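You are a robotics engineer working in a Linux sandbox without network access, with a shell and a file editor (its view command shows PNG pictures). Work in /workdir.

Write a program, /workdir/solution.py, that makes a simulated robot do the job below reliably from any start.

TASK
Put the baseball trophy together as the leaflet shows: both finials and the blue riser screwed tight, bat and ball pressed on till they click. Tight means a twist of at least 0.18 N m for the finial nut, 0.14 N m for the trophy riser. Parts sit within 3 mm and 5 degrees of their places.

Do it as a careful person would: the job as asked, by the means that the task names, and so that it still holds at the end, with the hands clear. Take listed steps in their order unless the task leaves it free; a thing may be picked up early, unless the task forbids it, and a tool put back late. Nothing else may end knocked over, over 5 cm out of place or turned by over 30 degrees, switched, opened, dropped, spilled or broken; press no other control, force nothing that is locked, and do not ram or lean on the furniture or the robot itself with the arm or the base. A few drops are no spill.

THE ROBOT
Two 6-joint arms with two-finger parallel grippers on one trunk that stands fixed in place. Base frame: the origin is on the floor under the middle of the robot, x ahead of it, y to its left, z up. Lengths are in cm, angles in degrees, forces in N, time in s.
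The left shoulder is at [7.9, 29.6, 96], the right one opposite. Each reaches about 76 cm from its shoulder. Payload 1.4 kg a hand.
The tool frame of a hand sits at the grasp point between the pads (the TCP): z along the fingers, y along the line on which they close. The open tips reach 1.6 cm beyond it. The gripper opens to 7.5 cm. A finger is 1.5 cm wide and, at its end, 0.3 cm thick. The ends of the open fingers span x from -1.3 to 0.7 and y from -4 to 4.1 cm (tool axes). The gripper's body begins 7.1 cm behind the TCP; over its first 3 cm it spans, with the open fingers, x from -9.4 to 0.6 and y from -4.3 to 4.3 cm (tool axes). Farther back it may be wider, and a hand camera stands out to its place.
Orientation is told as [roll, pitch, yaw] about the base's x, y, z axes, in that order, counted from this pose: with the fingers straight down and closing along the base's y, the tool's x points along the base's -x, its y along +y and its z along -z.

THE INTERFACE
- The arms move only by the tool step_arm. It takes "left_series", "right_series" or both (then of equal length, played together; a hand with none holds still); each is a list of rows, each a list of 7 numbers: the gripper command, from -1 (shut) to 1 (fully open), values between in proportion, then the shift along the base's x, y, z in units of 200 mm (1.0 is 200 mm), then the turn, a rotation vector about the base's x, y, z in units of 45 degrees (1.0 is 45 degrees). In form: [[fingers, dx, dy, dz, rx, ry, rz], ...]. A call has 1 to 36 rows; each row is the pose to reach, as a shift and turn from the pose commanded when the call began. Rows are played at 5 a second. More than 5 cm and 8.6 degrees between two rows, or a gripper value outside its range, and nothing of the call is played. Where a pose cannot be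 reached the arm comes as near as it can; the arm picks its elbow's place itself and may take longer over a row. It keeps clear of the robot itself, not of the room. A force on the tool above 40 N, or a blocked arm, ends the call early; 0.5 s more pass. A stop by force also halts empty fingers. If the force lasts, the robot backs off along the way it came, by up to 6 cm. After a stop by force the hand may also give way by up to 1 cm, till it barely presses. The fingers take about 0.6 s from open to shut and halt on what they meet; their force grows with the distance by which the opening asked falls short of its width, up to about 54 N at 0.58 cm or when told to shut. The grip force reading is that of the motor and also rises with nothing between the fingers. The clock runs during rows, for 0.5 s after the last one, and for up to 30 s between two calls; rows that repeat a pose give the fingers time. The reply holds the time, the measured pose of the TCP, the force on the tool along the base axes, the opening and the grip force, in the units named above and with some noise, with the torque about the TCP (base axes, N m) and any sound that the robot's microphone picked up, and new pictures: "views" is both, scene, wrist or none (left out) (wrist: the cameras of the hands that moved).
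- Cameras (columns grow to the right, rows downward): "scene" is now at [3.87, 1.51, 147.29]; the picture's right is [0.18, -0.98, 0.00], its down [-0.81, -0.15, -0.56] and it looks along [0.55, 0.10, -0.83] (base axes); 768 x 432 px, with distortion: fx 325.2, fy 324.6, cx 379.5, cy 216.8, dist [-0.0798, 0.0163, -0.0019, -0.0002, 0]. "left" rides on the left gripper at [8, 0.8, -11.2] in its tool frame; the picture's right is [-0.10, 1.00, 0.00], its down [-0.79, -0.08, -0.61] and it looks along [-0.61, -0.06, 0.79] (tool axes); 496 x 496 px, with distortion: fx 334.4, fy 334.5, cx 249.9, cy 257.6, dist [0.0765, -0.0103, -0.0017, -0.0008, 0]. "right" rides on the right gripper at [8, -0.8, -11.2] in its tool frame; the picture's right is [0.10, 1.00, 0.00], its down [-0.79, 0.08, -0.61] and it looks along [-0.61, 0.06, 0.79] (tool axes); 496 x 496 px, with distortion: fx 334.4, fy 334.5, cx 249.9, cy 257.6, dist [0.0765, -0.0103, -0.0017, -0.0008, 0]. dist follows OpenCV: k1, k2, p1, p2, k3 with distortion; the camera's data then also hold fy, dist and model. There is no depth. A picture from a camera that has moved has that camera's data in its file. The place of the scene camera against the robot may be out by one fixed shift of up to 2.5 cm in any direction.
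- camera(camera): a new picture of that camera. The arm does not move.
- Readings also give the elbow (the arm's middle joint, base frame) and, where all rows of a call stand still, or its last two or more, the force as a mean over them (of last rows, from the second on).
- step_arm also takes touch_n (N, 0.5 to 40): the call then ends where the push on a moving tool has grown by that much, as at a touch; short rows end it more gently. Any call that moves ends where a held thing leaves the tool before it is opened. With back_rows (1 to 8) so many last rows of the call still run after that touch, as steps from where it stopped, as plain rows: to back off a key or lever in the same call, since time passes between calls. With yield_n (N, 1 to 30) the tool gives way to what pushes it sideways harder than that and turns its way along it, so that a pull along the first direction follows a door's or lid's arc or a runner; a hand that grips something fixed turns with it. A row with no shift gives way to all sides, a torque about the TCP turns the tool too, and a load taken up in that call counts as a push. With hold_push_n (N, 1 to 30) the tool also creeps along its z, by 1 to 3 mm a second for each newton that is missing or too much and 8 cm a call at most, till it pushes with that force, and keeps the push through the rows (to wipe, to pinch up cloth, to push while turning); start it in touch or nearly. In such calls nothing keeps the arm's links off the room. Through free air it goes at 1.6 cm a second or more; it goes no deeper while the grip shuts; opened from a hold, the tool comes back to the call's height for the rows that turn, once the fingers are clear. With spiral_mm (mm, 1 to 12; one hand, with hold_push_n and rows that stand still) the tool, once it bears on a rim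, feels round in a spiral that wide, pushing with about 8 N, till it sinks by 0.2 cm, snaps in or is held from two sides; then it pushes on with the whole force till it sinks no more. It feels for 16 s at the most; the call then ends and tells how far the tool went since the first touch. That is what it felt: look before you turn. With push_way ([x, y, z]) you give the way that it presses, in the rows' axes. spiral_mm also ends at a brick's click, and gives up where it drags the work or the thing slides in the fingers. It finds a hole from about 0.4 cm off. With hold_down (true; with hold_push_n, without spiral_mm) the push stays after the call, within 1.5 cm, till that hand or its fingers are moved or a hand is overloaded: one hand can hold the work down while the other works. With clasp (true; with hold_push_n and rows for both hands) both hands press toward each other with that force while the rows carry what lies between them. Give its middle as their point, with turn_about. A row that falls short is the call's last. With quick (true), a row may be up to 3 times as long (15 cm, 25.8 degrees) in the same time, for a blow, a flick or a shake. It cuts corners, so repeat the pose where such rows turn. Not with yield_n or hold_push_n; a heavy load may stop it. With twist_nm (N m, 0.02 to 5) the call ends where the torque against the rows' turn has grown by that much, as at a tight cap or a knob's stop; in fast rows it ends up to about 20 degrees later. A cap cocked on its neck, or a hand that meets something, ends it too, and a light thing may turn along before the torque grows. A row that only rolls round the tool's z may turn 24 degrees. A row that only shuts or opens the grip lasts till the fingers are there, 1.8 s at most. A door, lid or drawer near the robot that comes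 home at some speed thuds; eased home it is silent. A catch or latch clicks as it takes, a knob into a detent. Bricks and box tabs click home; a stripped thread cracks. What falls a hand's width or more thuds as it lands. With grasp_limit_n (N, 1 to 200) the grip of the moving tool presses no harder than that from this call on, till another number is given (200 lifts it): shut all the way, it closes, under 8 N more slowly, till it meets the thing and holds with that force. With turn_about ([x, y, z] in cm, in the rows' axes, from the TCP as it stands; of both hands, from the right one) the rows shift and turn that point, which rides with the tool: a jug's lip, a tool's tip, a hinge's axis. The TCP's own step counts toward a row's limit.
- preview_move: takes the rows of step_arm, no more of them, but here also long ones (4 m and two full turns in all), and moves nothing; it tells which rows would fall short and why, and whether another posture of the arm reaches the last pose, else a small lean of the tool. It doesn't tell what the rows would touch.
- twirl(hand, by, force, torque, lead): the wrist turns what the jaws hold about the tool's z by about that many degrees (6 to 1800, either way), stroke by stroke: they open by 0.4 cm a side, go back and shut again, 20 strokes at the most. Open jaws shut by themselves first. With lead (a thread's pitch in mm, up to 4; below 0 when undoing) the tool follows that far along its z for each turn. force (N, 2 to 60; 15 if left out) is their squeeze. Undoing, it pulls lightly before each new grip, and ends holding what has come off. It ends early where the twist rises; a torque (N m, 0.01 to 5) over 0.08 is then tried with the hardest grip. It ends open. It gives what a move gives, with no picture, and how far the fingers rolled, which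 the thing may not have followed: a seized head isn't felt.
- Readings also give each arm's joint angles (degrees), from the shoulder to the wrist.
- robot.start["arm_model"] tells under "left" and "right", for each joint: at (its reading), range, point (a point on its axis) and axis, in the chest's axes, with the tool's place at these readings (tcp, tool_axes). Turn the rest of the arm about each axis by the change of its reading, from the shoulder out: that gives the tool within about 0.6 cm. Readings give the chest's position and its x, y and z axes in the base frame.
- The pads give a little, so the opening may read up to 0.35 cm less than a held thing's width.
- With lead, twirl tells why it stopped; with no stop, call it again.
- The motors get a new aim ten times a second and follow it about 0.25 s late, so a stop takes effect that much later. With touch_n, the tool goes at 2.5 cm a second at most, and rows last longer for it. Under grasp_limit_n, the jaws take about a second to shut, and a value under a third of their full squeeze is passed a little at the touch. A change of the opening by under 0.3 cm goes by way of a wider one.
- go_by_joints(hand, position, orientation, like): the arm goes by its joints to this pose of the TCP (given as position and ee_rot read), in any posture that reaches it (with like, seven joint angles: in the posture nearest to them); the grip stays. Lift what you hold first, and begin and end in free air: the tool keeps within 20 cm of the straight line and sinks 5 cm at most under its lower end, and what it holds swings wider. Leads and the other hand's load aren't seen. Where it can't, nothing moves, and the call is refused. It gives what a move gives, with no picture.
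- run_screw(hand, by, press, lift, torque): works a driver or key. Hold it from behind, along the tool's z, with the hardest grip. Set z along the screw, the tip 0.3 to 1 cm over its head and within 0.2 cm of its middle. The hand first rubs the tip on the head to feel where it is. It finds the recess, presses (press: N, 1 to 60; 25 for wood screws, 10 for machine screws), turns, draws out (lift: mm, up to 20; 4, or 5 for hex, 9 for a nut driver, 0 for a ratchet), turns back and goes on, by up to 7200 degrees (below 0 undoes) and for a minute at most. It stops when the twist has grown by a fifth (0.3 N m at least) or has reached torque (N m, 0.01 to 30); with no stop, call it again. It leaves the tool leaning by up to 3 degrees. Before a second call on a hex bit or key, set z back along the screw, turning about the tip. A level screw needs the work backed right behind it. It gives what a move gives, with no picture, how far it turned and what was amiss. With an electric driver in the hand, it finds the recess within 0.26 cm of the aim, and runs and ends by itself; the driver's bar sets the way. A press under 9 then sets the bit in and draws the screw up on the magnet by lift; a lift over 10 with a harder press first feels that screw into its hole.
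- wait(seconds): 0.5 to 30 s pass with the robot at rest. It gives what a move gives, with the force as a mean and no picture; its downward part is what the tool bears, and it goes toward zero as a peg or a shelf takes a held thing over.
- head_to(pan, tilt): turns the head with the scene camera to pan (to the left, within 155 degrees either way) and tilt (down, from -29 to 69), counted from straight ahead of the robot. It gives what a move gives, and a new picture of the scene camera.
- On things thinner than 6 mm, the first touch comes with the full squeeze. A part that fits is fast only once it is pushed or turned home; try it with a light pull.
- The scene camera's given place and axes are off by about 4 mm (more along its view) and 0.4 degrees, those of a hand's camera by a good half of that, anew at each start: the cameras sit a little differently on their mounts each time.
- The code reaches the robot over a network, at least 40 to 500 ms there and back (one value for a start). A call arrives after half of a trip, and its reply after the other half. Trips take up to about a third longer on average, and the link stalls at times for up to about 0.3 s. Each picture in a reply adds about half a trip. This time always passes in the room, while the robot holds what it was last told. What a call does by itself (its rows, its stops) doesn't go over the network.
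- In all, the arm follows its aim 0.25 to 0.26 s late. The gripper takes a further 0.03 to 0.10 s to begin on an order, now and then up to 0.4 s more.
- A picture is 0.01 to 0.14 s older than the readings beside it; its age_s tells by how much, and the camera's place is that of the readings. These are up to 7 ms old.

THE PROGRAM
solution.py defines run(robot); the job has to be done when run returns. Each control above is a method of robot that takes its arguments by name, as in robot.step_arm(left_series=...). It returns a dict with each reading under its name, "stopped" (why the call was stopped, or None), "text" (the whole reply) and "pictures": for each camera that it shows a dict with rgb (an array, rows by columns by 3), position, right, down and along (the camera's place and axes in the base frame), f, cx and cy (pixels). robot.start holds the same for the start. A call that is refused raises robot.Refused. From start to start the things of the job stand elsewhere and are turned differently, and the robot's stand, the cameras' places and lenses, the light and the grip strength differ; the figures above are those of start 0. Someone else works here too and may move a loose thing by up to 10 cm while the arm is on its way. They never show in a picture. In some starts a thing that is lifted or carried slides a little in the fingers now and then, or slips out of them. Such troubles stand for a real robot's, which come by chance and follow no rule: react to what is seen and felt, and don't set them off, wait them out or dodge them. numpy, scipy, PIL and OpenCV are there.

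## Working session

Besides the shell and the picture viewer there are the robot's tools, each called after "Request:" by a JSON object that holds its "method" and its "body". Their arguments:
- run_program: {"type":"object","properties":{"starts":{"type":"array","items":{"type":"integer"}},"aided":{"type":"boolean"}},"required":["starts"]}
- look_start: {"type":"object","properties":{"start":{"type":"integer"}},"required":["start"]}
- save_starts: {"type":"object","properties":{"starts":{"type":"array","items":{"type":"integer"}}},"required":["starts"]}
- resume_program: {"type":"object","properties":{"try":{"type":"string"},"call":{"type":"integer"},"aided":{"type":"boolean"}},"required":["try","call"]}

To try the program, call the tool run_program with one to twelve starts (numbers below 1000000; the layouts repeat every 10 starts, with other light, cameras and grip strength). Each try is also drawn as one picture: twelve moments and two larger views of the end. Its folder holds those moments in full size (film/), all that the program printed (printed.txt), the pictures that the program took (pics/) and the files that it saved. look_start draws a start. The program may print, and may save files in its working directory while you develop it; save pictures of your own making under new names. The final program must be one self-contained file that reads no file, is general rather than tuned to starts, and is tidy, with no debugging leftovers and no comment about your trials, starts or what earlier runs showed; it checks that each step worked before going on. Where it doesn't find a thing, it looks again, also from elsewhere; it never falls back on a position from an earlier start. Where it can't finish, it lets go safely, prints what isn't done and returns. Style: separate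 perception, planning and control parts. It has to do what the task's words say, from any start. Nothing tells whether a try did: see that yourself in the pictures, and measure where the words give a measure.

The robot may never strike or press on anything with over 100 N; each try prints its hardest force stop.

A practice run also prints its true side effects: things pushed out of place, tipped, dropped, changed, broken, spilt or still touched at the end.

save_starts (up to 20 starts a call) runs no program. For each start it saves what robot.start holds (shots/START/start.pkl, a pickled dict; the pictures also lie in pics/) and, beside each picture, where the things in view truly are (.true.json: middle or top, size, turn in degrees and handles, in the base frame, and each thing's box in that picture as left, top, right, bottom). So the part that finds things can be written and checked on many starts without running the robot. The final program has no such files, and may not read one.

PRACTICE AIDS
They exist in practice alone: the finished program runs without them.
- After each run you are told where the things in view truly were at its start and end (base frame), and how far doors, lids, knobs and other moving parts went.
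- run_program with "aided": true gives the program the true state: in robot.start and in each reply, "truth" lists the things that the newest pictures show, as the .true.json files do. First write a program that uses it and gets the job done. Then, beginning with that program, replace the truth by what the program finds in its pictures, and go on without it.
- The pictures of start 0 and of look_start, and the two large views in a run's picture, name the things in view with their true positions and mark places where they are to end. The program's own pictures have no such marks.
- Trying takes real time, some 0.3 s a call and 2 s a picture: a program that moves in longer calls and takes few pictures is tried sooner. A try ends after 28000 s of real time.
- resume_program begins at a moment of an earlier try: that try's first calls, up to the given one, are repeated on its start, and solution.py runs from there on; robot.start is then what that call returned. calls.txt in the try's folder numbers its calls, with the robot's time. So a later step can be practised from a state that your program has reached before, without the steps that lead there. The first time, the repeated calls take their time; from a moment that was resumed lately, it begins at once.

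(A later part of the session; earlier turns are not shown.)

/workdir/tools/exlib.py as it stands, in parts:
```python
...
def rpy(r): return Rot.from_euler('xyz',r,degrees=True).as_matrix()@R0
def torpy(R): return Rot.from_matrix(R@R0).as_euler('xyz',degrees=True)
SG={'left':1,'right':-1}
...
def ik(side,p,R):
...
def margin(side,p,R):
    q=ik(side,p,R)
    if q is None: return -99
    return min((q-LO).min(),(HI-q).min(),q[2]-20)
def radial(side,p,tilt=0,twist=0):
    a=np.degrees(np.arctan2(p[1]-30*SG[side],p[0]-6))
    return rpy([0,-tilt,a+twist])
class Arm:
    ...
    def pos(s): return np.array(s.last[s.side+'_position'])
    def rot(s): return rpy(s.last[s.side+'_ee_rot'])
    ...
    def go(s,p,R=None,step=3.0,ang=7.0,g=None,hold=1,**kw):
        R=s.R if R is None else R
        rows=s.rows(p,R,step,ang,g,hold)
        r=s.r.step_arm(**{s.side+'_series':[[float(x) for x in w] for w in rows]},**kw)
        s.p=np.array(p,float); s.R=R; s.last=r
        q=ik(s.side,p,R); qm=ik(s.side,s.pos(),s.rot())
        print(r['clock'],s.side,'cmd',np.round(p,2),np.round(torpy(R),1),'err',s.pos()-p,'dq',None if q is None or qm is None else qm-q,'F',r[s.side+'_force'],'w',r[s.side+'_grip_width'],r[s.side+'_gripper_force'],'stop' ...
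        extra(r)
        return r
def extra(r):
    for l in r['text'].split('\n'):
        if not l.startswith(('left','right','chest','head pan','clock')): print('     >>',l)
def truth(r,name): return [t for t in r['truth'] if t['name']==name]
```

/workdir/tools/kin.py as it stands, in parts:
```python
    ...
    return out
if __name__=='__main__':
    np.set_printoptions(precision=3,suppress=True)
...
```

```bash
cd /workdir; cut -c1-200 runs/004_start3/printed.txt | sed 's/ stop None//; s/right cmd//; s/ w 7.*//' | grep -v '^left\|^chest'
```

```text
2.2  [ 30 -30  98] [ 0.  0. 10.] err [-0.18 -0.09 -0.14] dq [-0.17 -0.94  1.19 -0.83 -0.2  -0.97] F [-3.0, -0.5, -3.1]
4.6  [38. -8. 93.] [ 0.   0.  34.5] err [-0.18  0.09  0.24] dq [ 0.05 -1.28  1.39 -1.   -0.61 -0.44] F [-6.0, -4.1, -1.7]
6.4  [38. -8. 93.] [ 0.   0.  34.5] err [-0.27  0.02  0.28] dq [ 0.04 -1.25  1.29 -0.64 -0.6  -0.45] F [-5.2, -4.3, -1.6]
7.2  [38.2 -8.  93. ] [ 0.   0.  34.5] err [-0.24  0.07  0.44] dq [ 0.06 -1.45  1.22 -0.66 -0.61 -0.33] F [-6.6, -3.4, -2.1]
8.0  [38.4 -8.  93. ] [ 0.   0.  34.5] err [-0.28  0.13  0.41] dq [ 0.15 -1.34  1.14 -0.59 -0.61 -0.14] F [-7.1, -4.4, -2.9]
8.8  [38.6 -8.  93. ] [ 0.   0.  34.5] err [-0.28  0.19  0.42] dq [ 0.21 -1.26  0.98 -0.52 -0.61 -0.08] F [-6.9, -4.0, -2.4]
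9.6  [38.8 -8.  93. ] [ 0.   0.  34.5] err [-0.29  0.29  0.42] dq [ 0.32 -1.25  0.96 -0.61 -0.61  0.03] F [-6.7, -4.9, -1.8]
10.4  [39. -8. 93.] [ 0.   0.  34.5] err [-0.43  0.3   0.45] dq [ 0.43 -1.45  1.25 -0.59 -0.61  0.24] F [-7.5, -3.5, -3.3]
11.2  [38.8 -8.  93. ] [ 0.   0.  34.5] err [-0.22  0.31  0.46] dq [ 0.29 -0.93  0.37 -0.23 -0.61  0.09] F [-4.5, -1.8, -0.7]
12.0  [38.6 -8.  93. ] [ 0.   0.  34.5] err [-0.02  0.33  0.47] dq [ 0.16 -0.55 -0.31 -0.04 -0.61 -0.03] F [-2.5, -0.6, 0.0]
12.8  [38.4 -8.  93. ] [ 0.   0.  34.5] err [0.16 0.34 0.45] dq [ 0.04 -0.12 -0.98  0.2  -0.61 -0.15] F [2.6, 1.8, 2.7]
13.6  [38.2 -8.  93. ] [ 0.   0.  34.5] err [0.14 0.32 0.28] dq [ 0.05  0.38 -1.32  0.55 -0.6  -0.34] F [3.5, 2.0, 1.4]
14.4  [38. -8. 93.] [ 0.   0.  34.5] err [ 0.03  0.16 -0.01] dq [-0.04  0.78 -1.19  0.81 -0.6  -0.43] F [4.4, 2.3, 2.2]
15.2  [37.8 -8.  93. ] [ 0.   0.  34.5] err [-0.01  0.05 -0.25] dq [-0.12  1.32 -1.39  1.17 -0.59 -0.61] F [5.2, 2.6, 1.2]
16.0  [37.6 -8.  93. ] [ 0.   0.  34.5] err [ 0.04 -0.04 -0.45] dq [-0.25  1.63 -1.38  1.15 -0.59 -0.74] F [5.4, 2.0, 2.2]
16.8  [37.4 -8.  93. ] [ 0.   0.  34.5] err [ 0.   -0.18 -0.84] dq [-0.39  2.02 -1.    0.98 -0.59 -0.78] F [7.0, 3.9, 0.3]
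17.6  [37.2 -8.  93. ] [ 0.   0.  34.5] err [ 0.14 -0.12 -0.81] dq [-0.43  2.3  -1.53  1.14 -0.59 -0.82] F [6.6, 4.5, 1.2]
18.4  [37. -8. 93.] [ 0.   0.  34.5] err [ 0.   -0.13 -0.9 ] dq [-0.34  2.2  -1.11  1.01 -0.6  -0.73] F [6.4, 3.6, 1.2]
19.2  [37.2 -8.  93. ] [ 0.   0.  34.5] err [-0.19 -0.12 -0.89] dq [-0.18  1.7  -0.34  0.65 -0.6  -0.57] F [4.1, 2.1, 1.0]
20.0  [37.4 -8.  93. ] [ 0.   0.  34.5] err [-0.38 -0.15 -0.89] dq [-0.07  1.24  0.39  0.37 -0.6  -0.46] F [1.0, 0.1, -1.1]
20.8  [37.6 -8.  93. ] [ 0.   0.  34.5] err [-0.55 -0.23 -0.85] dq [-0.04  0.85  0.95  0.3  -0.6  -0.33] F [-2.6, -1.3, -1.8]
21.6  [37.8 -8.  93. ] [ 0.   0.  34.5] err [-0.5  -0.13 -0.66] dq [ 0.02  0.42  1.1  -0.02 -0.6  -0.17] F [-3.1, -1.1, -1.9]
22.4  [38. -8. 93.] [ 0.   0.  34.5] err [-0.37  0.06 -0.33] dq [ 0.13 -0.04  0.93 -0.29 -0.6  -0.06] F [-4.0, -2.5, -2.9]
23.2  [38.  -7.8 93. ] [ 0.   0.  34.5] err [-0.26  0.   -0.21] dq [-0.02 -0.35  1.09 -0.54 -0.6  -0.21] F [-4.2, -3.1, -3.0]
24.0  [38.  -7.6 93. ] [ 0.   0.  34.5] err [-0.15 -0.06  0.01] dq [-0.15 -0.66  1.03 -0.57 -0.6  -0.44] F [-6.1, -3.9, -2.5]
24.8  [38.  -7.4 93. ] [ 0.   0.  34.5] err [-0.04 -0.08  0.26] dq [-0.25 -0.91  0.8  -0.49 -0.6  -0.64] F [-5.1, -4.0, -3.1]
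25.6  [38.  -7.2 93. ] [ 0.   0.  34.5] err [ 0.03 -0.17  0.4 ] dq [-0.39 -1.12  0.81 -0.48 -0.6  -0.79] F [-6.1, -5.0, -2.5]
26.4  [38. -7. 93.] [ 0.   0.  34.5] err [-0.02 -0.22  0.43] dq [-0.41 -1.32  1.07 -0.55 -0.6  -0.8 ] F [-6.6, -5.6, -2.3]
27.2  [38.  -7.2 93. ] [ 0.   0.  34.5] err [-0.01  0.04  0.47] dq [-0.14 -0.99  0.41 -0.33 -0.59 -0.53] F [-3.0, -2.7, -0.4]
28.0  [38.  -7.4 93. ] [ 0.   0.  34.5] err [0.03 0.21 0.47] dq [ 0.01 -0.62 -0.19 -0.09 -0.59 -0.29] F [-3.3, -1.8, 0.5]
28.8  [38.  -7.6 93. ] [ 0.   0.  34.5] err [0.13 0.34 0.47] dq [ 0.06 -0.31 -0.73  0.03 -0.59 -0.13] F [1.1, 0.2, 1.1]
29.6  [38.  -7.8 93. ] [ 0.   0.  34.5] err [0.08 0.44 0.4 ] dq [ 0.2  -0.04 -0.98  0.21 -0.6   0.11] F [2.7, 2.0, 1.5]
30.4  [38. -8. 93.] [ 0.   0.  34.5] err [-0.05  0.48  0.21] dq [ 0.34  0.3  -1.01  0.41 -0.6   0.25] F [3.2, 2.1, 2.3]
31.2  [38.  -8.2 93. ] [ 0.   0.  34.5] err [-0.12  0.52  0.1 ] dq [ 0.43  0.65 -1.27  0.72 -0.6   0.43] F [3.3, 3.4, 2.2]
31.9  [38.  -8.4 93. ] [ 0.   0.  34.5] err [-0.17  0.45 -0.08] dq [ 0.37  0.88 -1.16  0.78 -0.6   0.58] F [3.7, 4.4, 1.2]
32.8  [38.  -8.6 93. ] [ 0.   0.  34.5] err [-0.29  0.41 -0.27] dq [ 0.46  1.23 -1.18  1.06 -0.5   0.66] F [4.5, 3.2, 2.1]
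33.5  [38.  -8.8 93. ] [ 0.   0.  34.5] err [-0.25  0.43 -0.36] dq [ 0.45  1.45 -1.33  1.07 -0.5   0.66] F [4.3, 4.7, 1.1]
34.4  [38. -9. 93.] [ 0.   0.  34.5] err [-0.31  0.47 -0.58] dq [ 0.54  1.72 -1.2   0.98 -0.49  0.75] F [6.2, 4.9, 2.0]
35.1  [38.  -8.8 93. ] [ 0.   0.  34.5] err [-0.29  0.24 -0.61] dq [ 0.23  1.43 -0.66  0.74 -0.59  0.44] F [4.1, 2.9, 0.1]
36.0  [38.  -8.6 93. ] [ 0.   0.  34.5] err [-0.34  0.1  -0.61] dq [ 0.13  1.12 -0.15  0.54 -0.59  0.23] F [2.1, 1.3, 0.9]
36.8  [38.  -8.4 93. ] [ 0.   0.  34.5] err [-0.38 -0.06 -0.6 ] dq [-0.01  0.9   0.2   0.51 -0.59 -0.  ] F [0.2, 0.2, -1.2]
37.5  [38.  -8.2 93. ] [ 0.   0.  34.5] err [-0.41 -0.21 -0.6 ] dq [-0.14  0.6   0.68  0.32 -0.59 -0.23] F [-1.7, -0.6, -1.5]
38.3  [38. -8. 93.] [ 0.   0.  34.5] err [-0.31 -0.32 -0.48] dq [-0.34  0.31  0.83  0.17 -0.59 -0.43] F [-3.2, -2.9, -2.2]
39.1  [38.  -8.  93.2] [ 0.   0.  34.5] err [-0.13 -0.21 -0.45] dq [-0.35  0.19  0.84 -0.33 -0.59 -0.44] F [-2.7, -3.2, -2.8]
39.9  [38.  -8.  93.4] [ 0.   0.  34.5] err [-0.04 -0.14 -0.5 ] dq [-0.31  0.26  0.8  -0.56 -0.5  -0.4 ] F [-3.6, -2.7, -2.8]
40.7  [38.  -8.  93.6] [ 0.   0.  34.5] err [-0.1  -0.18 -0.55] dq [-0.3   0.16  1.09 -0.65 -0.5  -0.4 ] F [-3.3, -3.6, -2.4]
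41.6  [38.  -8.  93.8] [ 0.   0.  34.5] err [-0.04 -0.12 -0.37] dq [-0.28  0.16  0.65 -0.41 -0.5  -0.38] F [-3.7, -2.2, -1.3]
42.4  [38. -8. 94.] [ 0.   0.  34.5] err [-0.11 -0.18 -0.5 ] dq [-0.3   0.24  0.88 -0.41 -0.5  -0.39] F [-4.1, -3.2, -2.7]
43.2  [38.  -8.  93.8] [ 0.   0.  34.5] err [-0.11 -0.17 -0.29] dq [-0.29  0.16  0.51 -0.06 -0.5  -0.38] F [-3.9, -2.8, -2.1]
44.0  [38.  -8.  93.6] [ 0.   0.  34.5] err [-0.06 -0.14 -0.1 ] dq [-0.29  0.22 -0.04  0.32 -0.5  -0.38] F [-2.2, -1.5, -1.2]
44.9  [38.  -8.  93.4] [ 0.   0.  34.5] err [-0.05 -0.12  0.07] dq [-0.28  0.17 -0.36  0.6  -0.5  -0.37] F [2.0, -0.1, 0.3]
45.6  [38.  -8.  93.2] [ 0.   0.  34.5] err [-0.05 -0.11  0.27] dq [-0.27  0.19 -0.85  1.07 -0.5  -0.36] F [2.5, 0.4, 1.2]
46.4  [38. -8. 93.] [ 0.   0.  34.5] err [ 0.07 -0.04  0.43] dq [-0.28  0.23 -1.33  1.21 -0.5  -0.37] F [2.8, 1.9, 1.9]
47.2  [38.  -8.  92.8] [ 0.   0.  34.5] err [ 0.09 -0.01  0.43] dq [-0.26  0.19 -1.29  1.1  -0.5  -0.35] F [3.4, 0.8, 1.9]
48.0  [38.  -8.  92.6] [ 0.   0.  34.5] err [ 0.05 -0.03  0.36] dq [-0.24  0.29 -1.26  1.17 -0.5  -0.43] F [2.0, 1.2, 1.2]
48.8  [38.  -8.  92.4] [ 0.   0.  34.5] err [0.09 0.02 0.44] dq [-0.22  0.22 -1.36  1.14 -0.5  -0.41] F [3.1, 1.5, 2.0]
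49.6  [38.  -8.  92.2] [ 0.   0.  34.5] err [ 0.   -0.    0.38] dq [-0.17  0.21 -1.17  1.16 -0.5  -0.36] F [3.8, 1.8, 2.3]
50.5  [38. -8. 92.] [ 0.   0.  34.5] err [0.05 0.02 0.45] dq [-0.19  0.22 -1.37  1.25 -0.5  -0.38] F [3.8, 0.8, 1.3]
51.2  [38.  -8.  92.2] [ 0.   0.  34.5] err [0.07 0.03 0.25] dq [-0.19  0.19 -0.87  0.69 -0.5  -0.38] F [2.6, 1.9, 2.6]
52.0  [38.  -8.  92.4] [ 0.   0.  34.5] err [0.05 0.03 0.05] dq [-0.18  0.16 -0.37  0.22 -0.5  -0.37] F [1.4, 1.0, 0.9]
52.8  [38.  -8.  92.6] [ 0.   0.  34.5] err [ 0.02  0.01 -0.14] dq [-0.18  0.18  0.04 -0.12 -0.5  -0.37] F [-1.5, -1.5, -0.8]
53.6  [38.  -8.  92.8] [ 0.   0.  34.5] err [ 0.   -0.01 -0.32] dq [-0.18  0.23  0.39 -0.42 -0.5  -0.37] F [-1.7, -1.6, -0.8]
54.4  [38. -8. 93.] [ 0.   0.  34.5] err [-0.08 -0.07 -0.48] dq [-0.19  0.3   0.7  -0.49 -0.5  -0.38] F [-2.9, -2.7, -1.3]
55.4  [38. -8. 93.] [ 0.   0.  34.5] err [-0.1  -0.08 -0.46] dq [-0.18  0.24  0.75 -0.48 -0.5  -0.38] F [-2.5, -2.0, -2.1]
56.5  [60  0 96] [ 0.   0.  34.5] err [-17.74  -5.89  -2.3 ] dq None F [-7.2, -5.3, -3.3]
clock: 56.5
right_position: [42.26, -5.89, 93.7]
right_ee_rot: [0.5, -2.0, 34.1]
right_force: [-7.2, -5.3, -3.3]
right_moment: [0.08, 0.02, -0.08]
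right_grip_width: 7.47
right_gripper_force: 0.1
right_joint angles: [33.5, 50.6, 0.0, 41.4, 86.0, 89.5, -0.6]
right_elbow: [24.82, -17.88, 112.94]
right hand out of reach, approached as far as the arm can: row 2 (row 2: joint 4 at its end (1 is at the shoulder); short by 1.5 cm and 0.0 degrees)
right joints allow a turn about the tool's z of: [120.0, -120.0]
head pan, tilt: [4.7, 51.9]
clock: 58.1
right_position: [41.87, -6.19, 93.84]
right_ee_rot: [0.5, -0.8, 34.1]
right_force: [-7.2, -5.3, -3.3]
right_mean force: [-8.11, -4.74, -3.12]
right_moment: [0.07, -0.02, -0.12]
right_grip_width: 7.47
right_gripper_force: 0.1
right_joint angles: [33.4, 50.6, 0.0, 41.3, 87.3, 89.5, -0.7]
right_elbow: [24.78, -17.83, 112.7]
head pan, tilt: [4.7, 51.9]
```

```bash
cd /workdir; cat tools/exlib.py > solution.py; cat >> solution.py <<'EOF'
def run(robot):
    R=Arm(robot,'right'); L=Arm(robot,'left')
    T=lambda n,i=0: np.array(truth(robot.start,n)[i]['centre'])
    def visit(A,c,z,tilt,twist=0):
        p=np.array([c[0],c[1],z]); O=radial(A.side,p,tilt,twist)
        print('margin',margin(A.side,p,O),margin(A.side,p+[0,0,90-z],O))
        A.go([A.p[0],A.p[1],max(A.p[2],91)])
        A.go(p+[0,0,91-z],O)
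        A.go(p,O,views='wrist')
    visit(R,T('trophy riser'),79,10)
    visit(R,T('trophy riser')-[3,1.5,0],79,35)
    visit(R,T('finial nut'),78.5,10)
    visit(R,T('finial nut')-[3,1.5,0],79,35)
    visit(R,T('little bat'),81,20,-20)
    visit(R,T('trophy ball'),80,25)
    visit(R,T('trophy column',0),83,5)
    visit(R,T('trophy base'),90,15)
    visit(R,T('trophy base')-[3,3,0],90.5,10)
    R.go([30,-30,98],rpy([0,0,10]))
    visit(L,T('marble slab'),80,35)
    visit(L,T('marble slab')+[3,0,0],84,35)
    visit(L,T('trophy column',1),83,25)
    visit(L,T('trophy base'),90,20)
EOF
```

```text
(no output)
```

Request:
{"method": "run_program", "body": {"starts": [3], "aided": true}}

```text
start 3: the program ran to its end; ended at 67 s after 40 calls; force stops 0; side effects: none; picture: runs/005_start3/film.png
truly, at the start (base frame, cm): trophy base middle [44.9, 1.7, 81.0], turned -133.0 degrees; trophy column middle [33.2, 1.9, 78.0], turned 74.0 degrees; trophy column middle [50.0, 15.5, 78.0], turned 94.0 degrees; marble slab middle [65.5, 25.9, 75.3], turned -133.0 degrees; little bat middle [48.3, -14.5, 77.6], turned -71.0 degrees; finial nut middle [43.8, -11.5, 75.7], turned -23.0 degrees; finial nut middle [50.9, -19.7, 75.7], turned -153.0 degrees; trophy riser middle [34.4, -15.0, 76.2], turned -138.0 degrees; trophy ball middle [58.2, -22.7, 76.9], turned -81.0 degrees; red tape gun middle [56.8, 47.2, 76.9], turned 7.0 degrees; brown carton right bottom flap middle [44.7, 70.5, 74.4], turned to -0.0 degrees (shut 90.0, open 0.0); brown carton back bottom flap middle [44.5, 74.1, 75.1], turned to 0.0 degrees (shut 90.0, open 0.0); brown carton right wall middle [53.7, 70.0, 74.4], turned to 2.0 degrees (shut 90.0, open 0.0); brown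 carton back wall middle [53.9, 73.5, 75.1], turned to 178.0 degrees (shut 90.0, open 0.0)
truly, at the end (base frame, cm): trophy base middle [44.9, 1.7, 81.0], turned -133.0 degrees; trophy column middle [33.2, 1.9, 78.0], turned 74.0 degrees; trophy column middle [50.0, 15.5, 78.0], turned 94.0 degrees; marble slab middle [65.5, 25.9, 75.3], turned -133.0 degrees; little bat middle [48.3, -14.5, 77.6], turned -71.0 degrees; finial nut middle [43.8, -11.5, 75.7], turned -23.0 degrees; finial nut middle [50.9, -19.7, 75.7], turned -153.0 degrees; trophy riser middle [34.4, -15.0, 76.2], turned -138.0 degrees; trophy ball middle [58.2, -22.7, 76.9], turned -81.0 degrees; leaflet middle [80.4, -4.6, 87.3], turned -95.0 degrees
truly, parts that move: brown carton right bottom flap turns from 90 (shut) to 0 (open) degrees: -0 at the start, -0 to -0 on the way, -0 at the end; brown carton back bottom flap turns from 90 (shut) to 0 (open) degrees: 0 at the start, 0 to 0 on the way, 0 at the end; brown carton right wall turns from 90 (shut) to 0 (open) degrees: 2 at the start, 2 to 2 on the way, 2 at the end; brown carton back wall turns from 90 (shut) to 0 (open) degrees: 178 at the start, 178 to 178 on the way, 178 at the end
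 err [ 0.02 -0.1   0.72] dq [ 0.06 -2.4   2.89 -1.89  0.4  -0.35] F [-7.1, -6.3, -2.9] w 7.47 0.1 stop None
43.7 right cmd [41.9 -1.3 91. ] [ -0.  -10.   38.6] err [-0.02  0.3  -0.9 ] dq [ 0.5   1.44 -0.47 -0.27  0.46 -0.26] F [7.0, 6.5, 1.6] w 7.47 0.0 stop None
44.7 right cmd [41.9 -1.3 90.5] [ -0.  -10.   38.6] err [-0.31  0.05 -0.94] dq [ 0.45  1.47 -0.41  0.54  0.35 -0.31] F [6.1, 5.4, 1.7] w 7.47 0.2 stop None
47.7 right cmd [ 30 -30  98] [ 0.  0. 10.] err [ 0.75  0.   -0.09] dq [ 0.14  1.22 -1.15 -0.53  0.44  0.64] F [4.8, 1.3, 0.9] w 7.47 0.0 stop None
margin 37.76298674771311 21.18477109603281
48.7 left cmd [28.24 43.4  96.64] [0.  0.2 0.7] err [0. 0. 0.] dq [0. 0. 0. 0. 0. 0.] F [0.0, -0.6, 0.0] w 7.51 0.0 stop None
52.3 left cmd [65.5 25.9 91. ] [ -0.  -35.   -3.9] err [0.09 0.13 1.34] dq [-0.34 -0.91 -0.89  0.71 -0.91 -0.57] F [-5.4, 1.1, -0.4] w 7.51 0.0 stop None
53.9 left cmd [65.5 25.9 80. ] [ -0.  -35.   -3.9] err [0.09 0.19 1.32] dq [-0.31 -1.3  -0.37  1.17 -0.59 -0.55] F [1.2, 0.2, 2.3] w 7.51 0.0 stop None
margin 2.3884145002794526 -99
55.6 left cmd [65.5 25.9 91. ] [ -0.  -35.   -3.9] err [ 0.02  0.17 -1.8 ] dq [-0.28  1.34  1.13 -1.37 -0.56 -0.53] F [-0.5, 0.5, -1.1] w 7.51 0.1 stop None
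56.4 left cmd [68.5 25.9 91. ] [  0.  -35.   -3.8] err [-1.    0.08  2.16] dq None F [-3.5, 0.8, 1.3] w 7.51 0.1 stop None
57.8 left cmd [68.5 25.9 84. ] [  0.  -35.   -3.8] err [-2.31  0.15  0.19] dq [ -0.12 -12.24  23.35 -10.21  -0.57  -0.55] F [-5.5, 0.5, -0.3] w 7.51 0.1 stop None
margin 62.1681685485151 48.37355950443403
59.2 left cmd [68.5 25.9 91. ] [  0.  -35.   -3.8] err [-0.77  0.04  2.92] dq None F [-1.8, 0.5, 1.8] w 7.51 0.1 stop None
61.6 left cmd [50.  15.5 91. ] [ -0.  -25.  -18.2] err [-2.5   0.28 -1.6 ] dq [ 0.48 -2.36  6.69 -1.62 -0.57 -0.17] F [2.2, 0.4, -1.5] w 7.51 0.1 stop None
63.0 left cmd [50.  15.5 83. ] [ -0.  -25.  -18.2] err [-1.69 -0.02  0.86] dq [ 0.51 -4.32  5.06 -1.24 -0.52 -0.04] F [0.3, -0.3, 2.3] w 7.51 0.0 stop None
margin 36.768201877612725 36.768201877612725
64.5 left cmd [50.  15.5 91. ] [ -0.  -25.  -18.2] err [-1.72 -0.01 -1.09] dq [ 0.51 -2.7   6.5  -3.3  -0.52 -0.04] F [0.2, 1.2, -2.4] w 7.51 0.1 stop None
66.3 left cmd [44.9  1.7 91. ] [ -0. -20. -36.] err [-1.88  0.    0.45] dq [ 1.24 -5.25  7.75 -3.7  -0.19  0.54] F [-6.3, 5.0, -1.6] w 7.51 0.1 stop None
67.3 left cmd [44.9  1.7 90. ] [ -0. -20. -36.] err [-1.86 -0.03  1.1 ] dq [ 1.22 -5.07  5.95 -1.89 -0.3   0.52] F [-1.0, 1.0, 2.0] w 7.51 0.0 stop None
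```

```bash
cd /workdir; cat > tools/mont.py <<'EOF'
import sys,glob,cv2,numpy as np
def mont(ims,cols,out):
    h=max(i.shape[0] for i in ims); w=max(i.shape[1] for i in ims)
    ims=[cv2.copyMakeBorder(i,0,h-i.shape[0],0,w-i.shape[1],cv2.BORDER_CONSTANT) for i in ims]
    while len(ims)%cols: ims.append(np.zeros_like(ims[0]))
    cv2.imwrite(out,np.vstack([np.hstack(ims[i:i+cols]) for i in range(0,len(ims),cols)]))
if __name__=='__main__':
    d=glob.glob(f'/workdir/runs/{sys.argv[1]}*')[0]; cols=int(sys.argv[2]); sc=float(sys.argv[3])
    fs=[f for a in sys.argv[4:] for f in sorted(glob.glob(f'{d}/pics/{a}*.png'))]
    ims=[]
    for f in fs:
        im=cv2.imread(f)
        if 'scene' not in f: im=im[::-1,::-1][90:].copy()
        im=cv2.resize(im,None,fx=sc,fy=sc,interpolation=cv2.INTER_CUBIC if sc>1 else cv2.INTER_AREA)
        cv2.putText(im,f.split('/')[-1][:-4],(3,14),0,.5,(0,255,255),1); ims.append(im)
    mont(ims,cols,'/workdir/view/a.png')
EOF
ls runs/005*/pics/*.png | xargs -n1 basename | tr '\n' ' '; python3 tools/mont.py 005 4 1 00[1-9] 01 02 03 04
```

```text
000_left.png 000_right.png 000_scene.png 003_right.png 007_right.png 011_right.png 015_right.png 019_right.png 023_right.png 027_right.png 030_right.png 034_right.png 039_left.png 043_left.png 047_left.png 051_left.png 
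```

View /workdir/view/a.png

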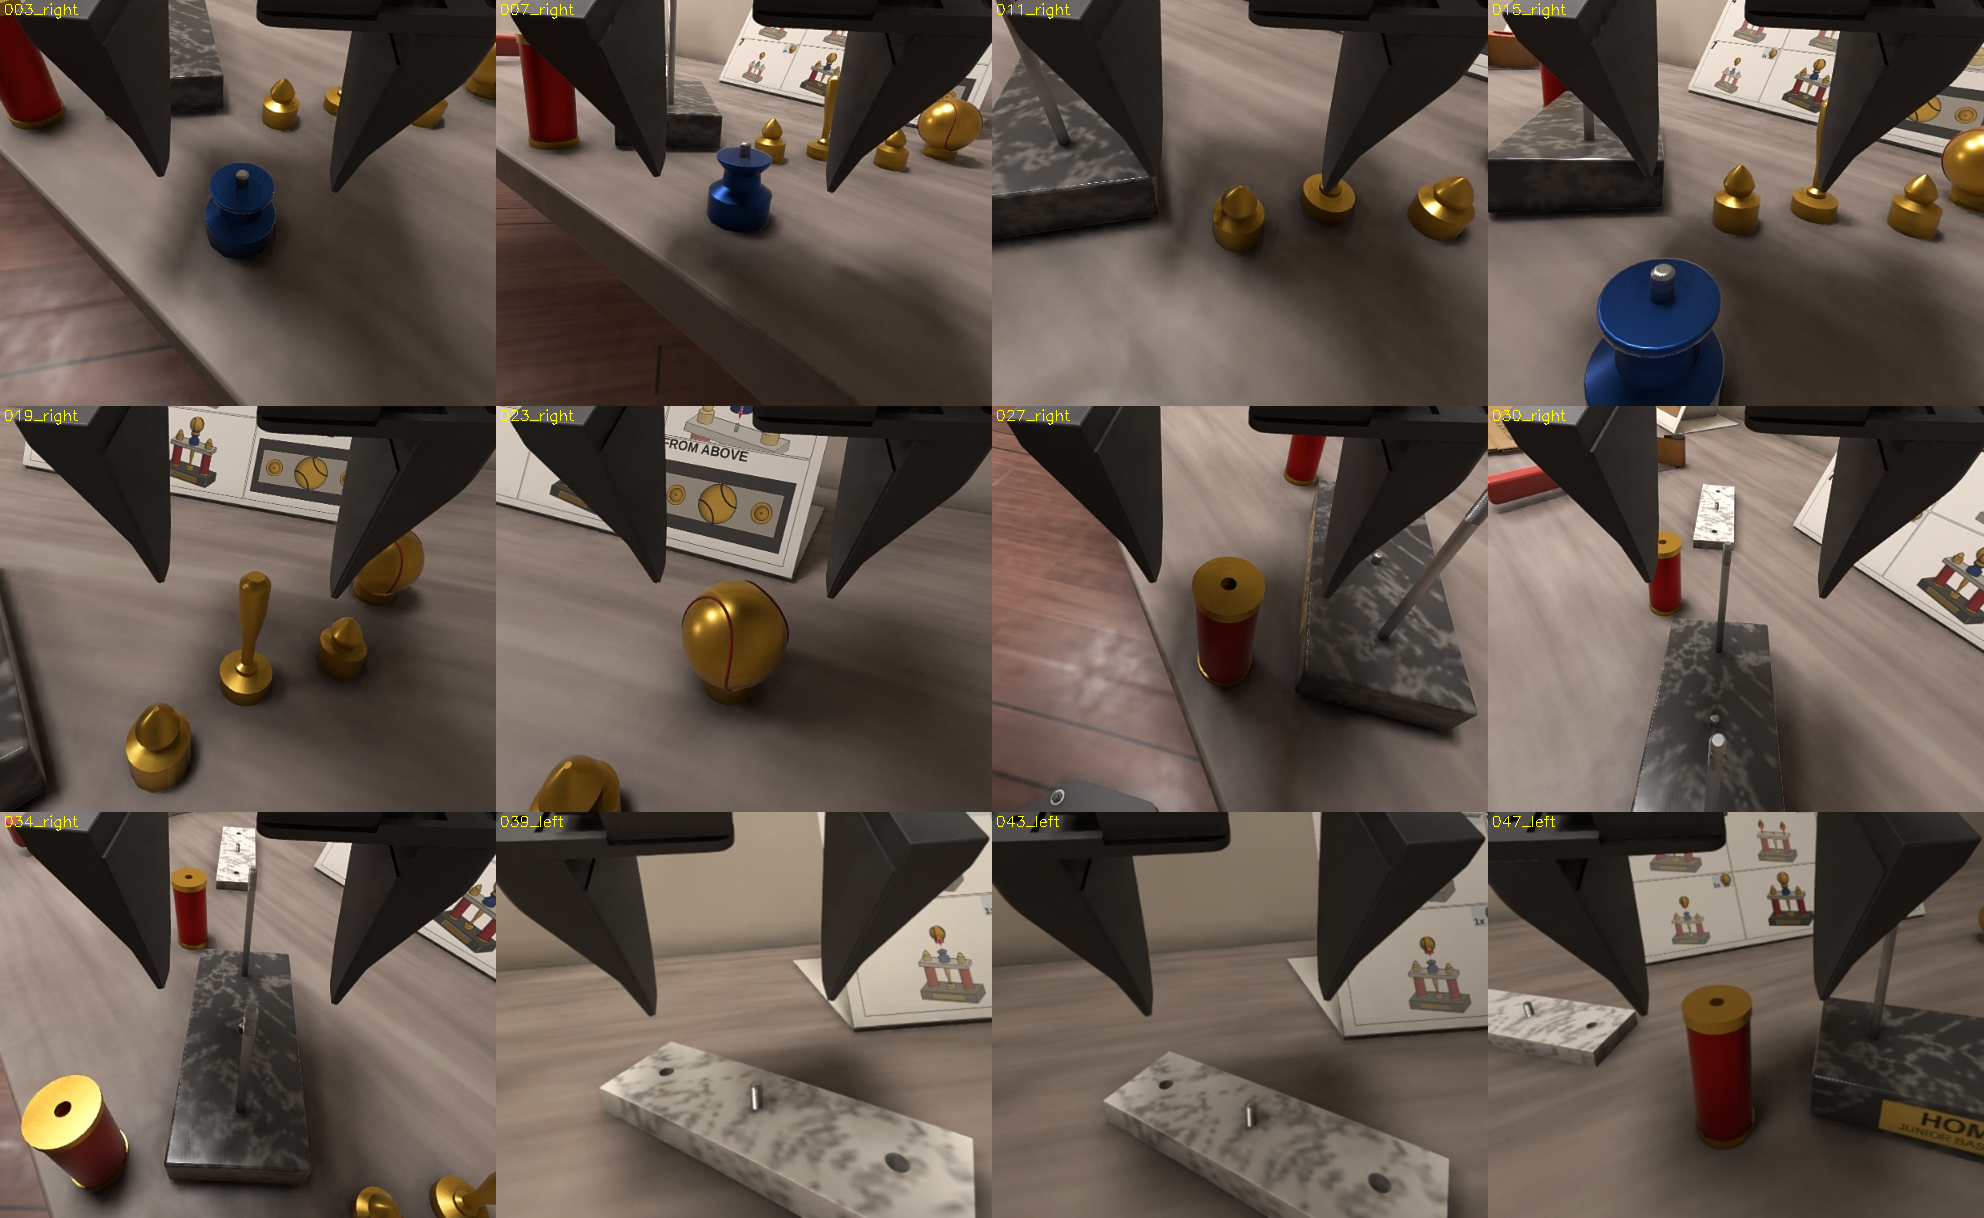

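```bash
cd /workdir; cat >> tools/exlib.py <<'EOF'
def fk(side,q):
    s=SG[side]; a,q2,q4,q5,q6,q7=np.radians(q); a=-s*a; b=s*(q6-np.pi/2); q7=-s*q7
    er=np.array([np.cos(a),np.sin(a),0]); et=np.array([-np.sin(a),np.cos(a),0]); ez=np.array([0,0,1.])
    d=lambda t: er*np.sin(t)+ez*np.cos(t)
    th=q2+q4+q5
    P=np.array([6,30*s,96])+2*er+26.4*d(q2)+24.5*d(q2+q4)+6*d(q2+q4-np.pi/2)+7.4*d(th)
    z=d(th)*np.cos(b)+et*np.sin(b); x0=d(th+np.pi/2)
    x=x0*np.cos(q7)+np.cross(z,x0)*np.sin(q7)
    return P+16.63*z+4.4*x,np.array([x,np.cross(z,x),z]).T
def jac(side,q):
    p,R=fk(side,q); J=np.zeros((6,6))
    for j in range(6):
        p2,R2=fk(side,np.array(q)+np.eye(6)[j]*1e-3)
        J[:3,j]=(p2-p)/100/np.radians(1e-3); J[3:,j]=Rot.from_matrix(R2@R.T).as_rotvec()/np.radians(1e-3)
    return J
LOG=[]
def fine(A,p,R,n=6,tol=.05,**kw):
    if not hasattr(A,'lag'): A.lag=np.array([[.4,1.7,1.2,.9,.6,.6],[.4,1.5,1.2,.8,.6,.6]])
    qs=ik(A.side,p,R)
    for i in range(n):
        q=ik(A.side,A.pos(),A.rot()); c=ik(A.side,A.p,A.R); e=qs-q
        if np.linalg.norm(A.pos()-p)<tol and abs(e).max()<.4: break
        mv=abs(e)>.06
        c=np.where(mv,qs+np.where(e>0,A.lag[0],-A.lag[1]),c)
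        A.go(*fk(A.side,c),hold=1,**kw)
        q2=ik(A.side,A.pos(),A.rot())
        for j in range(6):
            if mv[j] and (q2[j]-q[j])*np.sign(e[j])>-.05: A.lag[int(e[j]<0),j]=abs(c[j]-q2[j])
        print('   fine',i,A.pos()-p,q2-qs)
EOF
sed -i "s/^        extra(r)/        extra(r); LOG.append((s.side,s.p.copy(),s.R.copy(),{k:v for k,v in r.items() if k!='pictures'})); pickle.dump(LOG,open('log.pkl','wb'))/" tools/exlib.py
cat tools/exlib.py > solution.py; cat >> solution.py <<'EOF'
def run(robot):
    R=Arm(robot,'right'); L=Arm(robot,'left')
    T=lambda n,i=0: np.array(truth(robot.start,n)[i]['centre'])
    def show(A,c,z,tilt,name):
        p=np.array([c[0],c[1],z]); O=radial(A.side,p,tilt,0)
        A.go([A.p[0],A.p[1],max(A.p[2],92)],g=1)
        A.go(p+[0,0,92-z],O)
        A.go(p+[0,0,3],O)
        fine(A,p,O)
        A.go(A.p,g=-1,hold=4,grasp_limit_n=25)
        A.go(p+[0,0,15],O,views='wrist')
        A.go([42,-6,102],rpy([0,-30,60]))
        A.go([42,3,108],rpy([0,-90,90]))
        robot.camera(camera='left')
        A.go([42,-6,102],rpy([0,-30,60]))
        A.go(p+[0,0,15],O)
        A.go(p+[0,0,2],O)
        A.go(p+[0,0,-1],O,touch_n=4)
        print(A.last['text'])
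        A.go(A.p,g=1,hold=4)
        r=robot.go_by_joints(hand=A.side,position=list(p+[0,0,4]),orientation=list(torpy(O))); A.p=p+[0,0,4]; A.last=r; extra(r); print('gbj',r['clock'],A.pos()-A.p)
    L.go([42,18,100],rpy([0,-20,-50]))
    L.go([42,14,108],rpy([0,-52,-90]))
    show(R,T('trophy riser'),75.8,0,'riser')
    show(R,T('finial nut'),75.6,0,'finial')
    show(R,T('little bat'),79.8,5,'bat')
    show(R,T('trophy ball'),77.4,20,'ball')
    show(R,T('trophy column',0),80,0,'col')
    R.go([R.p[0],R.p[1],92])
    L.go([42,18,100],rpy([0,-20,-50]))
    L.go([30,35,100],rpy([0,0,0]))
    b=truth(robot.start,'trophy base')[0]; y=np.radians(b['yaw'])
    p=np.array(b['centre'])+5.8*np.array([np.cos(y),np.sin(y),0]); p[2]=80
    O=radial('right',p,10,0)
    R.go(p+[0,0,12],O); R.go(p+[0,0,2],O); fine(R,p,O)
    R.go(R.p,g=-1,hold=4,grasp_limit_n=200,views='both')
    for k in range(5):
        r=R.go(R.p+[-.5,-2,0],views='wrist' if k==4 else 'none'); print(truth(r,'trophy base'))
    R.go(R.p,g=1,hold=4)
    r=R.go(R.p+[0,0,12],views='both'); print(truth(r,'trophy base'))
EOF
```

```text
(no output)
```

Request:
{"method": "run_program", "body": {"starts": [3], "aided": true}}

```text
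start 3: the program crashed; ended at 171 s after 100 calls; force stops 0; side effects: none; picture: runs/006_start3/film.png
truly, at the start (base frame, cm): trophy base middle [44.9, 1.7, 81.0], turned -133.0 degrees; trophy column middle [33.2, 1.9, 78.0], turned 74.0 degrees; trophy column middle [50.0, 15.5, 78.0], turned 94.0 degrees; marble slab middle [65.5, 25.9, 75.3], turned -133.0 degrees; little bat middle [48.3, -14.5, 77.6], turned -71.0 degrees; finial nut middle [43.8, -11.5, 75.7], turned -23.0 degrees; finial nut middle [50.9, -19.7, 75.7], turned -153.0 degrees; trophy riser middle [34.4, -15.0, 76.2], turned -138.0 degrees; trophy ball middle [58.2, -22.7, 76.9], turned -81.0 degrees; red tape gun middle [56.8, 47.2, 76.9], turned 7.0 degrees; brown carton right bottom flap middle [44.7, 70.5, 74.4], turned to -0.0 degrees (shut 90.0, open 0.0); brown carton back bottom flap middle [44.5, 74.1, 75.1], turned to 0.0 degrees (shut 90.0, open 0.0); brown carton right wall middle [53.7, 70.0, 74.4], turned to 2.0 degrees (shut 90.0, open 0.0); brown carton back wall middle [53.9, 73.5, 75.1], turned to 178.0 degrees (shut 90.0, open 0.0)
truly, at the end (base frame, cm): trophy base middle [44.9, 1.7, 81.0], turned -133.0 degrees; trophy column middle [33.2, 1.9, 78.0], turned 74.0 degrees; trophy column middle [50.0, 15.5, 78.0], turned 94.0 degrees; marble slab middle [65.5, 25.9, 75.3], turned -133.0 degrees; little bat middle [49.2, -13.9, 77.6], turned -71.0 degrees; finial nut middle [44.2, -11.2, 75.7], turned -21.0 degrees; finial nut middle [50.9, -19.7, 75.7], turned -153.0 degrees; trophy riser middle [34.9, -14.7, 76.2], turned -135.0 degrees; trophy ball middle [58.6, -22.3, 76.9], turned -80.0 degrees; leaflet middle [80.4, -4.6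, 87.3], turned -95.0 degrees
truly, parts that move: brown carton right bottom flap turns from 90 (shut) to 0 (open) degrees: -0 at the start, -0 to -0 on the way, -0 at the end; brown carton back bottom flap turns from 90 (shut) to 0 (open) degrees: 0 at the start, 0 to 0 on the way, 0 at the end; brown carton right wall turns from 90 (shut) to 0 (open) degrees: 2 at the start, 2 to 2 on the way, 2 at the end; brown carton back wall turns from 90 (shut) to 0 (open) degrees: 178 at the start, 178 to 178 on the way, 178 at the end
 [ 42  -6 102] [  0. -30.  60.] err [3.13 4.04 3.39] dq [ -1.62  -5.63   9.6  -24.15  -9.93   6.1 ] F [-4.4, -1.9, -3.6] w 0.0 12.6 stop None
167.1 right cmd [33.2  1.9 95. ] [ 0.   0.  49.5] err [3.23 4.06 3.37] dq [ -0.09 -11.48  12.04 -21.85  -1.04  -0.6 ] F [-5.4, -7.0, -4.0] w 0.0 12.2 stop None
168.5 right cmd [33.2  1.9 82. ] [ 0.   0.  49.5] err [2.97 3.92 7.43] dq [  0.1  -12.79   4.73 -11.84  -0.68   0.04] F [1.9, 0.9, 1.3] w 0.0 11.3 stop None
169.3 right cmd [33.2  1.9 79. ] [ 0.   0.  49.5] err [ 3.24  4.19 10.46] dq [  0.06 -15.15   2.    -7.55  -0.7    0.01] F [1.1, 1.9, 2.0] w 0.0 12.2 stop None
clock: 169.3
left_position: [41.78, 14.43, 107.87]
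left_ee_rot: [0.6, -50.0, -90.0]
left_force: [-0.4, -0.3, 0.3]
left_moment: [0.06, 0.01, 0.0]
left_grip_width: 7.51
left_gripper_force: 0.1
left_joint angles: [9.0, 19.3, 0.0, 65.3, 83.8, 41.0, -75.3]
left_elbow: [16.56, 28.18, 120.77]
right_position: [36.44, 6.09, 89.46]
right_ee_rot: [0.7, -20.7, 49.6]
right_force: [1.1, 1.9, 2.0]
right_moment: [-0.01, 0.07, 0.08]
right_grip_width: 0.0
right_gripper_force: 12.2
right_joint angles: [49.6, 36.9, 0.0, 75.1, 47.3, 89.3, 0.0]
right_elbow: [17.62, -16.51, 117.15]
right hand out of reach, approached as far as the arm can: row 1 (row 1: the arm would meet the other arm; short by 3.0 cm and 0.0 degrees)
right joints allow a turn about the tool's z of: [120.0, 0.0]
chest position: [-0.02, -0.01, 95.99]
chest axes: [[1.0, 0.0, 0.0], [0.0, 1.0, 0.0], [0.0, 0.0, 1.0]]
head pan, tilt: [4.7, 51.9]
171.3 right cmd [33.2  1.9 79. ] [ 0.   0.  49.5] err [ 3.28  4.14 10.44] dq [ -0.01 -15.17   2.08  -7.61  -0.69   0.03] F [-1.5, -2.6, -0.1] w 7.43 0.0 stop None
Traceback (most recent call last):
  File "solution.py", line 111, in run
    show(R,T('trophy column',0),80,0,'col')
    ~~~~^^^^^^^^^^^^^^^^^^^^^^^^^^^^^^^^^^^
  File "solution.py", line 104, in show
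    r=robot.go_by_joints(hand=A.side,position=list(p+[0,0,4]),orientation=list(torpy(O))); A.p=p+[0,0,4]; A.last=r; extra(r); print('gbj',r['clock'],A.pos()-A.p)
Refused: it found no way there; nothing moved
```

```bash
cd /workdir; grep -E 'fine|>>|gbj|stop [^N]' runs/006*/printed.txt | cut -c1-220; ls runs/006*/ ; python3 tools/mont.py 006 4 .8 00[1-9] 01 02 03 04 05 06 07 08 09 1
```

```text
   fine 0 [-1.01 -0.41 -0.2 ] [ 0.06  0.16  0.85  0.99 -0.3  -0.1 ]
   fine 1 [ 0.4   0.17 -0.01] [-0.03 -0.07 -0.06 -0.87  0.1   0.11]
   fine 2 [-0.18 -0.06 -0.12] [ 0.06  0.27 -0.02  0.24  0.   -0.  ]
   fine 3 [ 0.02  0.02 -0.02] [-0.04  0.07 -0.07  0.   -0.1   0.  ]
35.2 right cmd [ 34.4 -15.   74.8] [ 0.   0.  27.8] err [0.27 0.64 0.98] dq [ 0.48 -1.39 -0.67  1.07 -0.71 -0.48] F [-0.9, 0.2, 1.6] w 3.47 21.8 stop stopped in row 2 (right hand): the force on the tool changed by as muc
     >> stopped in row 2 (right hand): the force on the tool changed by as much as was asked; the commanded pose now lies on the row's line, as far along as the tool got
gbj 38.3 [-0.47  0.11 -1.14]
   fine 0 [ 0.12 -0.18  0.46] [-0.19 -0.44 -0.3   0.74  0.2  -0.21]
   fine 1 [-0.03  0.09  0.42] [ 0.13 -0.43 -0.22  0.65  0.    0.01]
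   fine 2 [ 0.06 -0.09  0.36] [-0.15 -0.36 -0.2   0.56  0.    0.03]
   fine 3 [0.01 0.06 0.34] [ 0.06 -0.29 -0.28  0.58  0.    0.04]
   fine 4 [ 0.06 -0.02  0.32] [-0.01 -0.35 -0.14  0.39  0.2   0.27]
   fine 5 [ 0.08 -0.04  0.3 ] [ 0.   -0.31 -0.17  0.38  0.3   0.18]
gbj 72.4 [-0.65 -0.65 -2.25]
   fine 0 [ 0.47  0.11 -1.66] [-0.08  1.74  0.59 -3.14  0.    0.05]
   fine 1 [-0.07 -0.01 -0.38] [ 0.    0.47  0.05 -0.22  0.02  0.23]
   fine 2 [-0.05 -0.01 -0.15] [ 0.01  0.33 -0.23  0.2   0.    0.03]
   fine 3 [0.16 0.07 0.19] [ 0.01 -0.26  0.   -0.24  0.    0.04]
   fine 4 [-0.12 -0.01 -0.15] [ 0.05  0.05  0.29 -0.13 -0.01 -0.13]
   fine 5 [-0.08  0.03 -0.01] [ 0.03 -0.05  0.12  0.03 -0.1   0.05]
gbj 107.0 [-0.05  0.29 -1.6 ]
   fine 0 [-0.16  0.08 -0.17] [ 0.08  0.08  0.2   0.02 -0.09  0.04]
   fine 1 [0.24 0.05 0.23] [ 0.02 -0.19 -0.08 -0.33  0.03  0.08]
   fine 2 [-0.03  0.   -0.09] [ 0.03  0.    0.21 -0.21  0.03 -0.2 ]
   fine 3 [0.   0.   0.06] [ 0.03  0.05 -0.27  0.31  0.06 -0.1 ]
   fine 4 [ 0.09  0.07 -0.03] [ 0.   -0.03  0.18 -0.45 -0.18  0.06]
   fine 5 [ 0.11  0.03 -0.02] [ 0.02  0.    0.09 -0.4   0.06  0.17]
gbj 140.8 [-0.5   0.14 -2.65]
   fine 0 [ 0.19  0.07 12.47] [  0.07  -5.9  -18.43  22.93   0.39  -0.48]
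   fine 1 [ 0.19  0.06 12.46] [  0.06  -5.93 -18.36  22.89   0.39  -0.49]
   fine 2 [ 0.19  0.06 12.45] [  0.06  -5.93 -18.33  22.86   0.39  -0.49]
   fine 3 [ 0.17  0.05 12.43] [  0.07  -6.01 -18.16  22.76   0.39  -0.48]
     >> the right forearm leant on something, up to 5 N
   fine 4 [-3.68 -4.4  12.65] [  0.01 -24.02  10.19  10.43   0.2   -0.04]
   fine 5 [ 3.25  3.73 17.96] [  0.05 -14.78 -15.77   9.76   0.37   0.18]
    r=robot.go_by_joints(hand=A.side,position=list(p+[0,0,4]),orientation=list(torpy(O))); A.p=p+[0,0,4]; A.last=r; extra(r); print('gbj',r['clock'],A.pos()-A.p)
calls.txt
film
film.png
log.pkl
pics
printed.txt
solution.py
```

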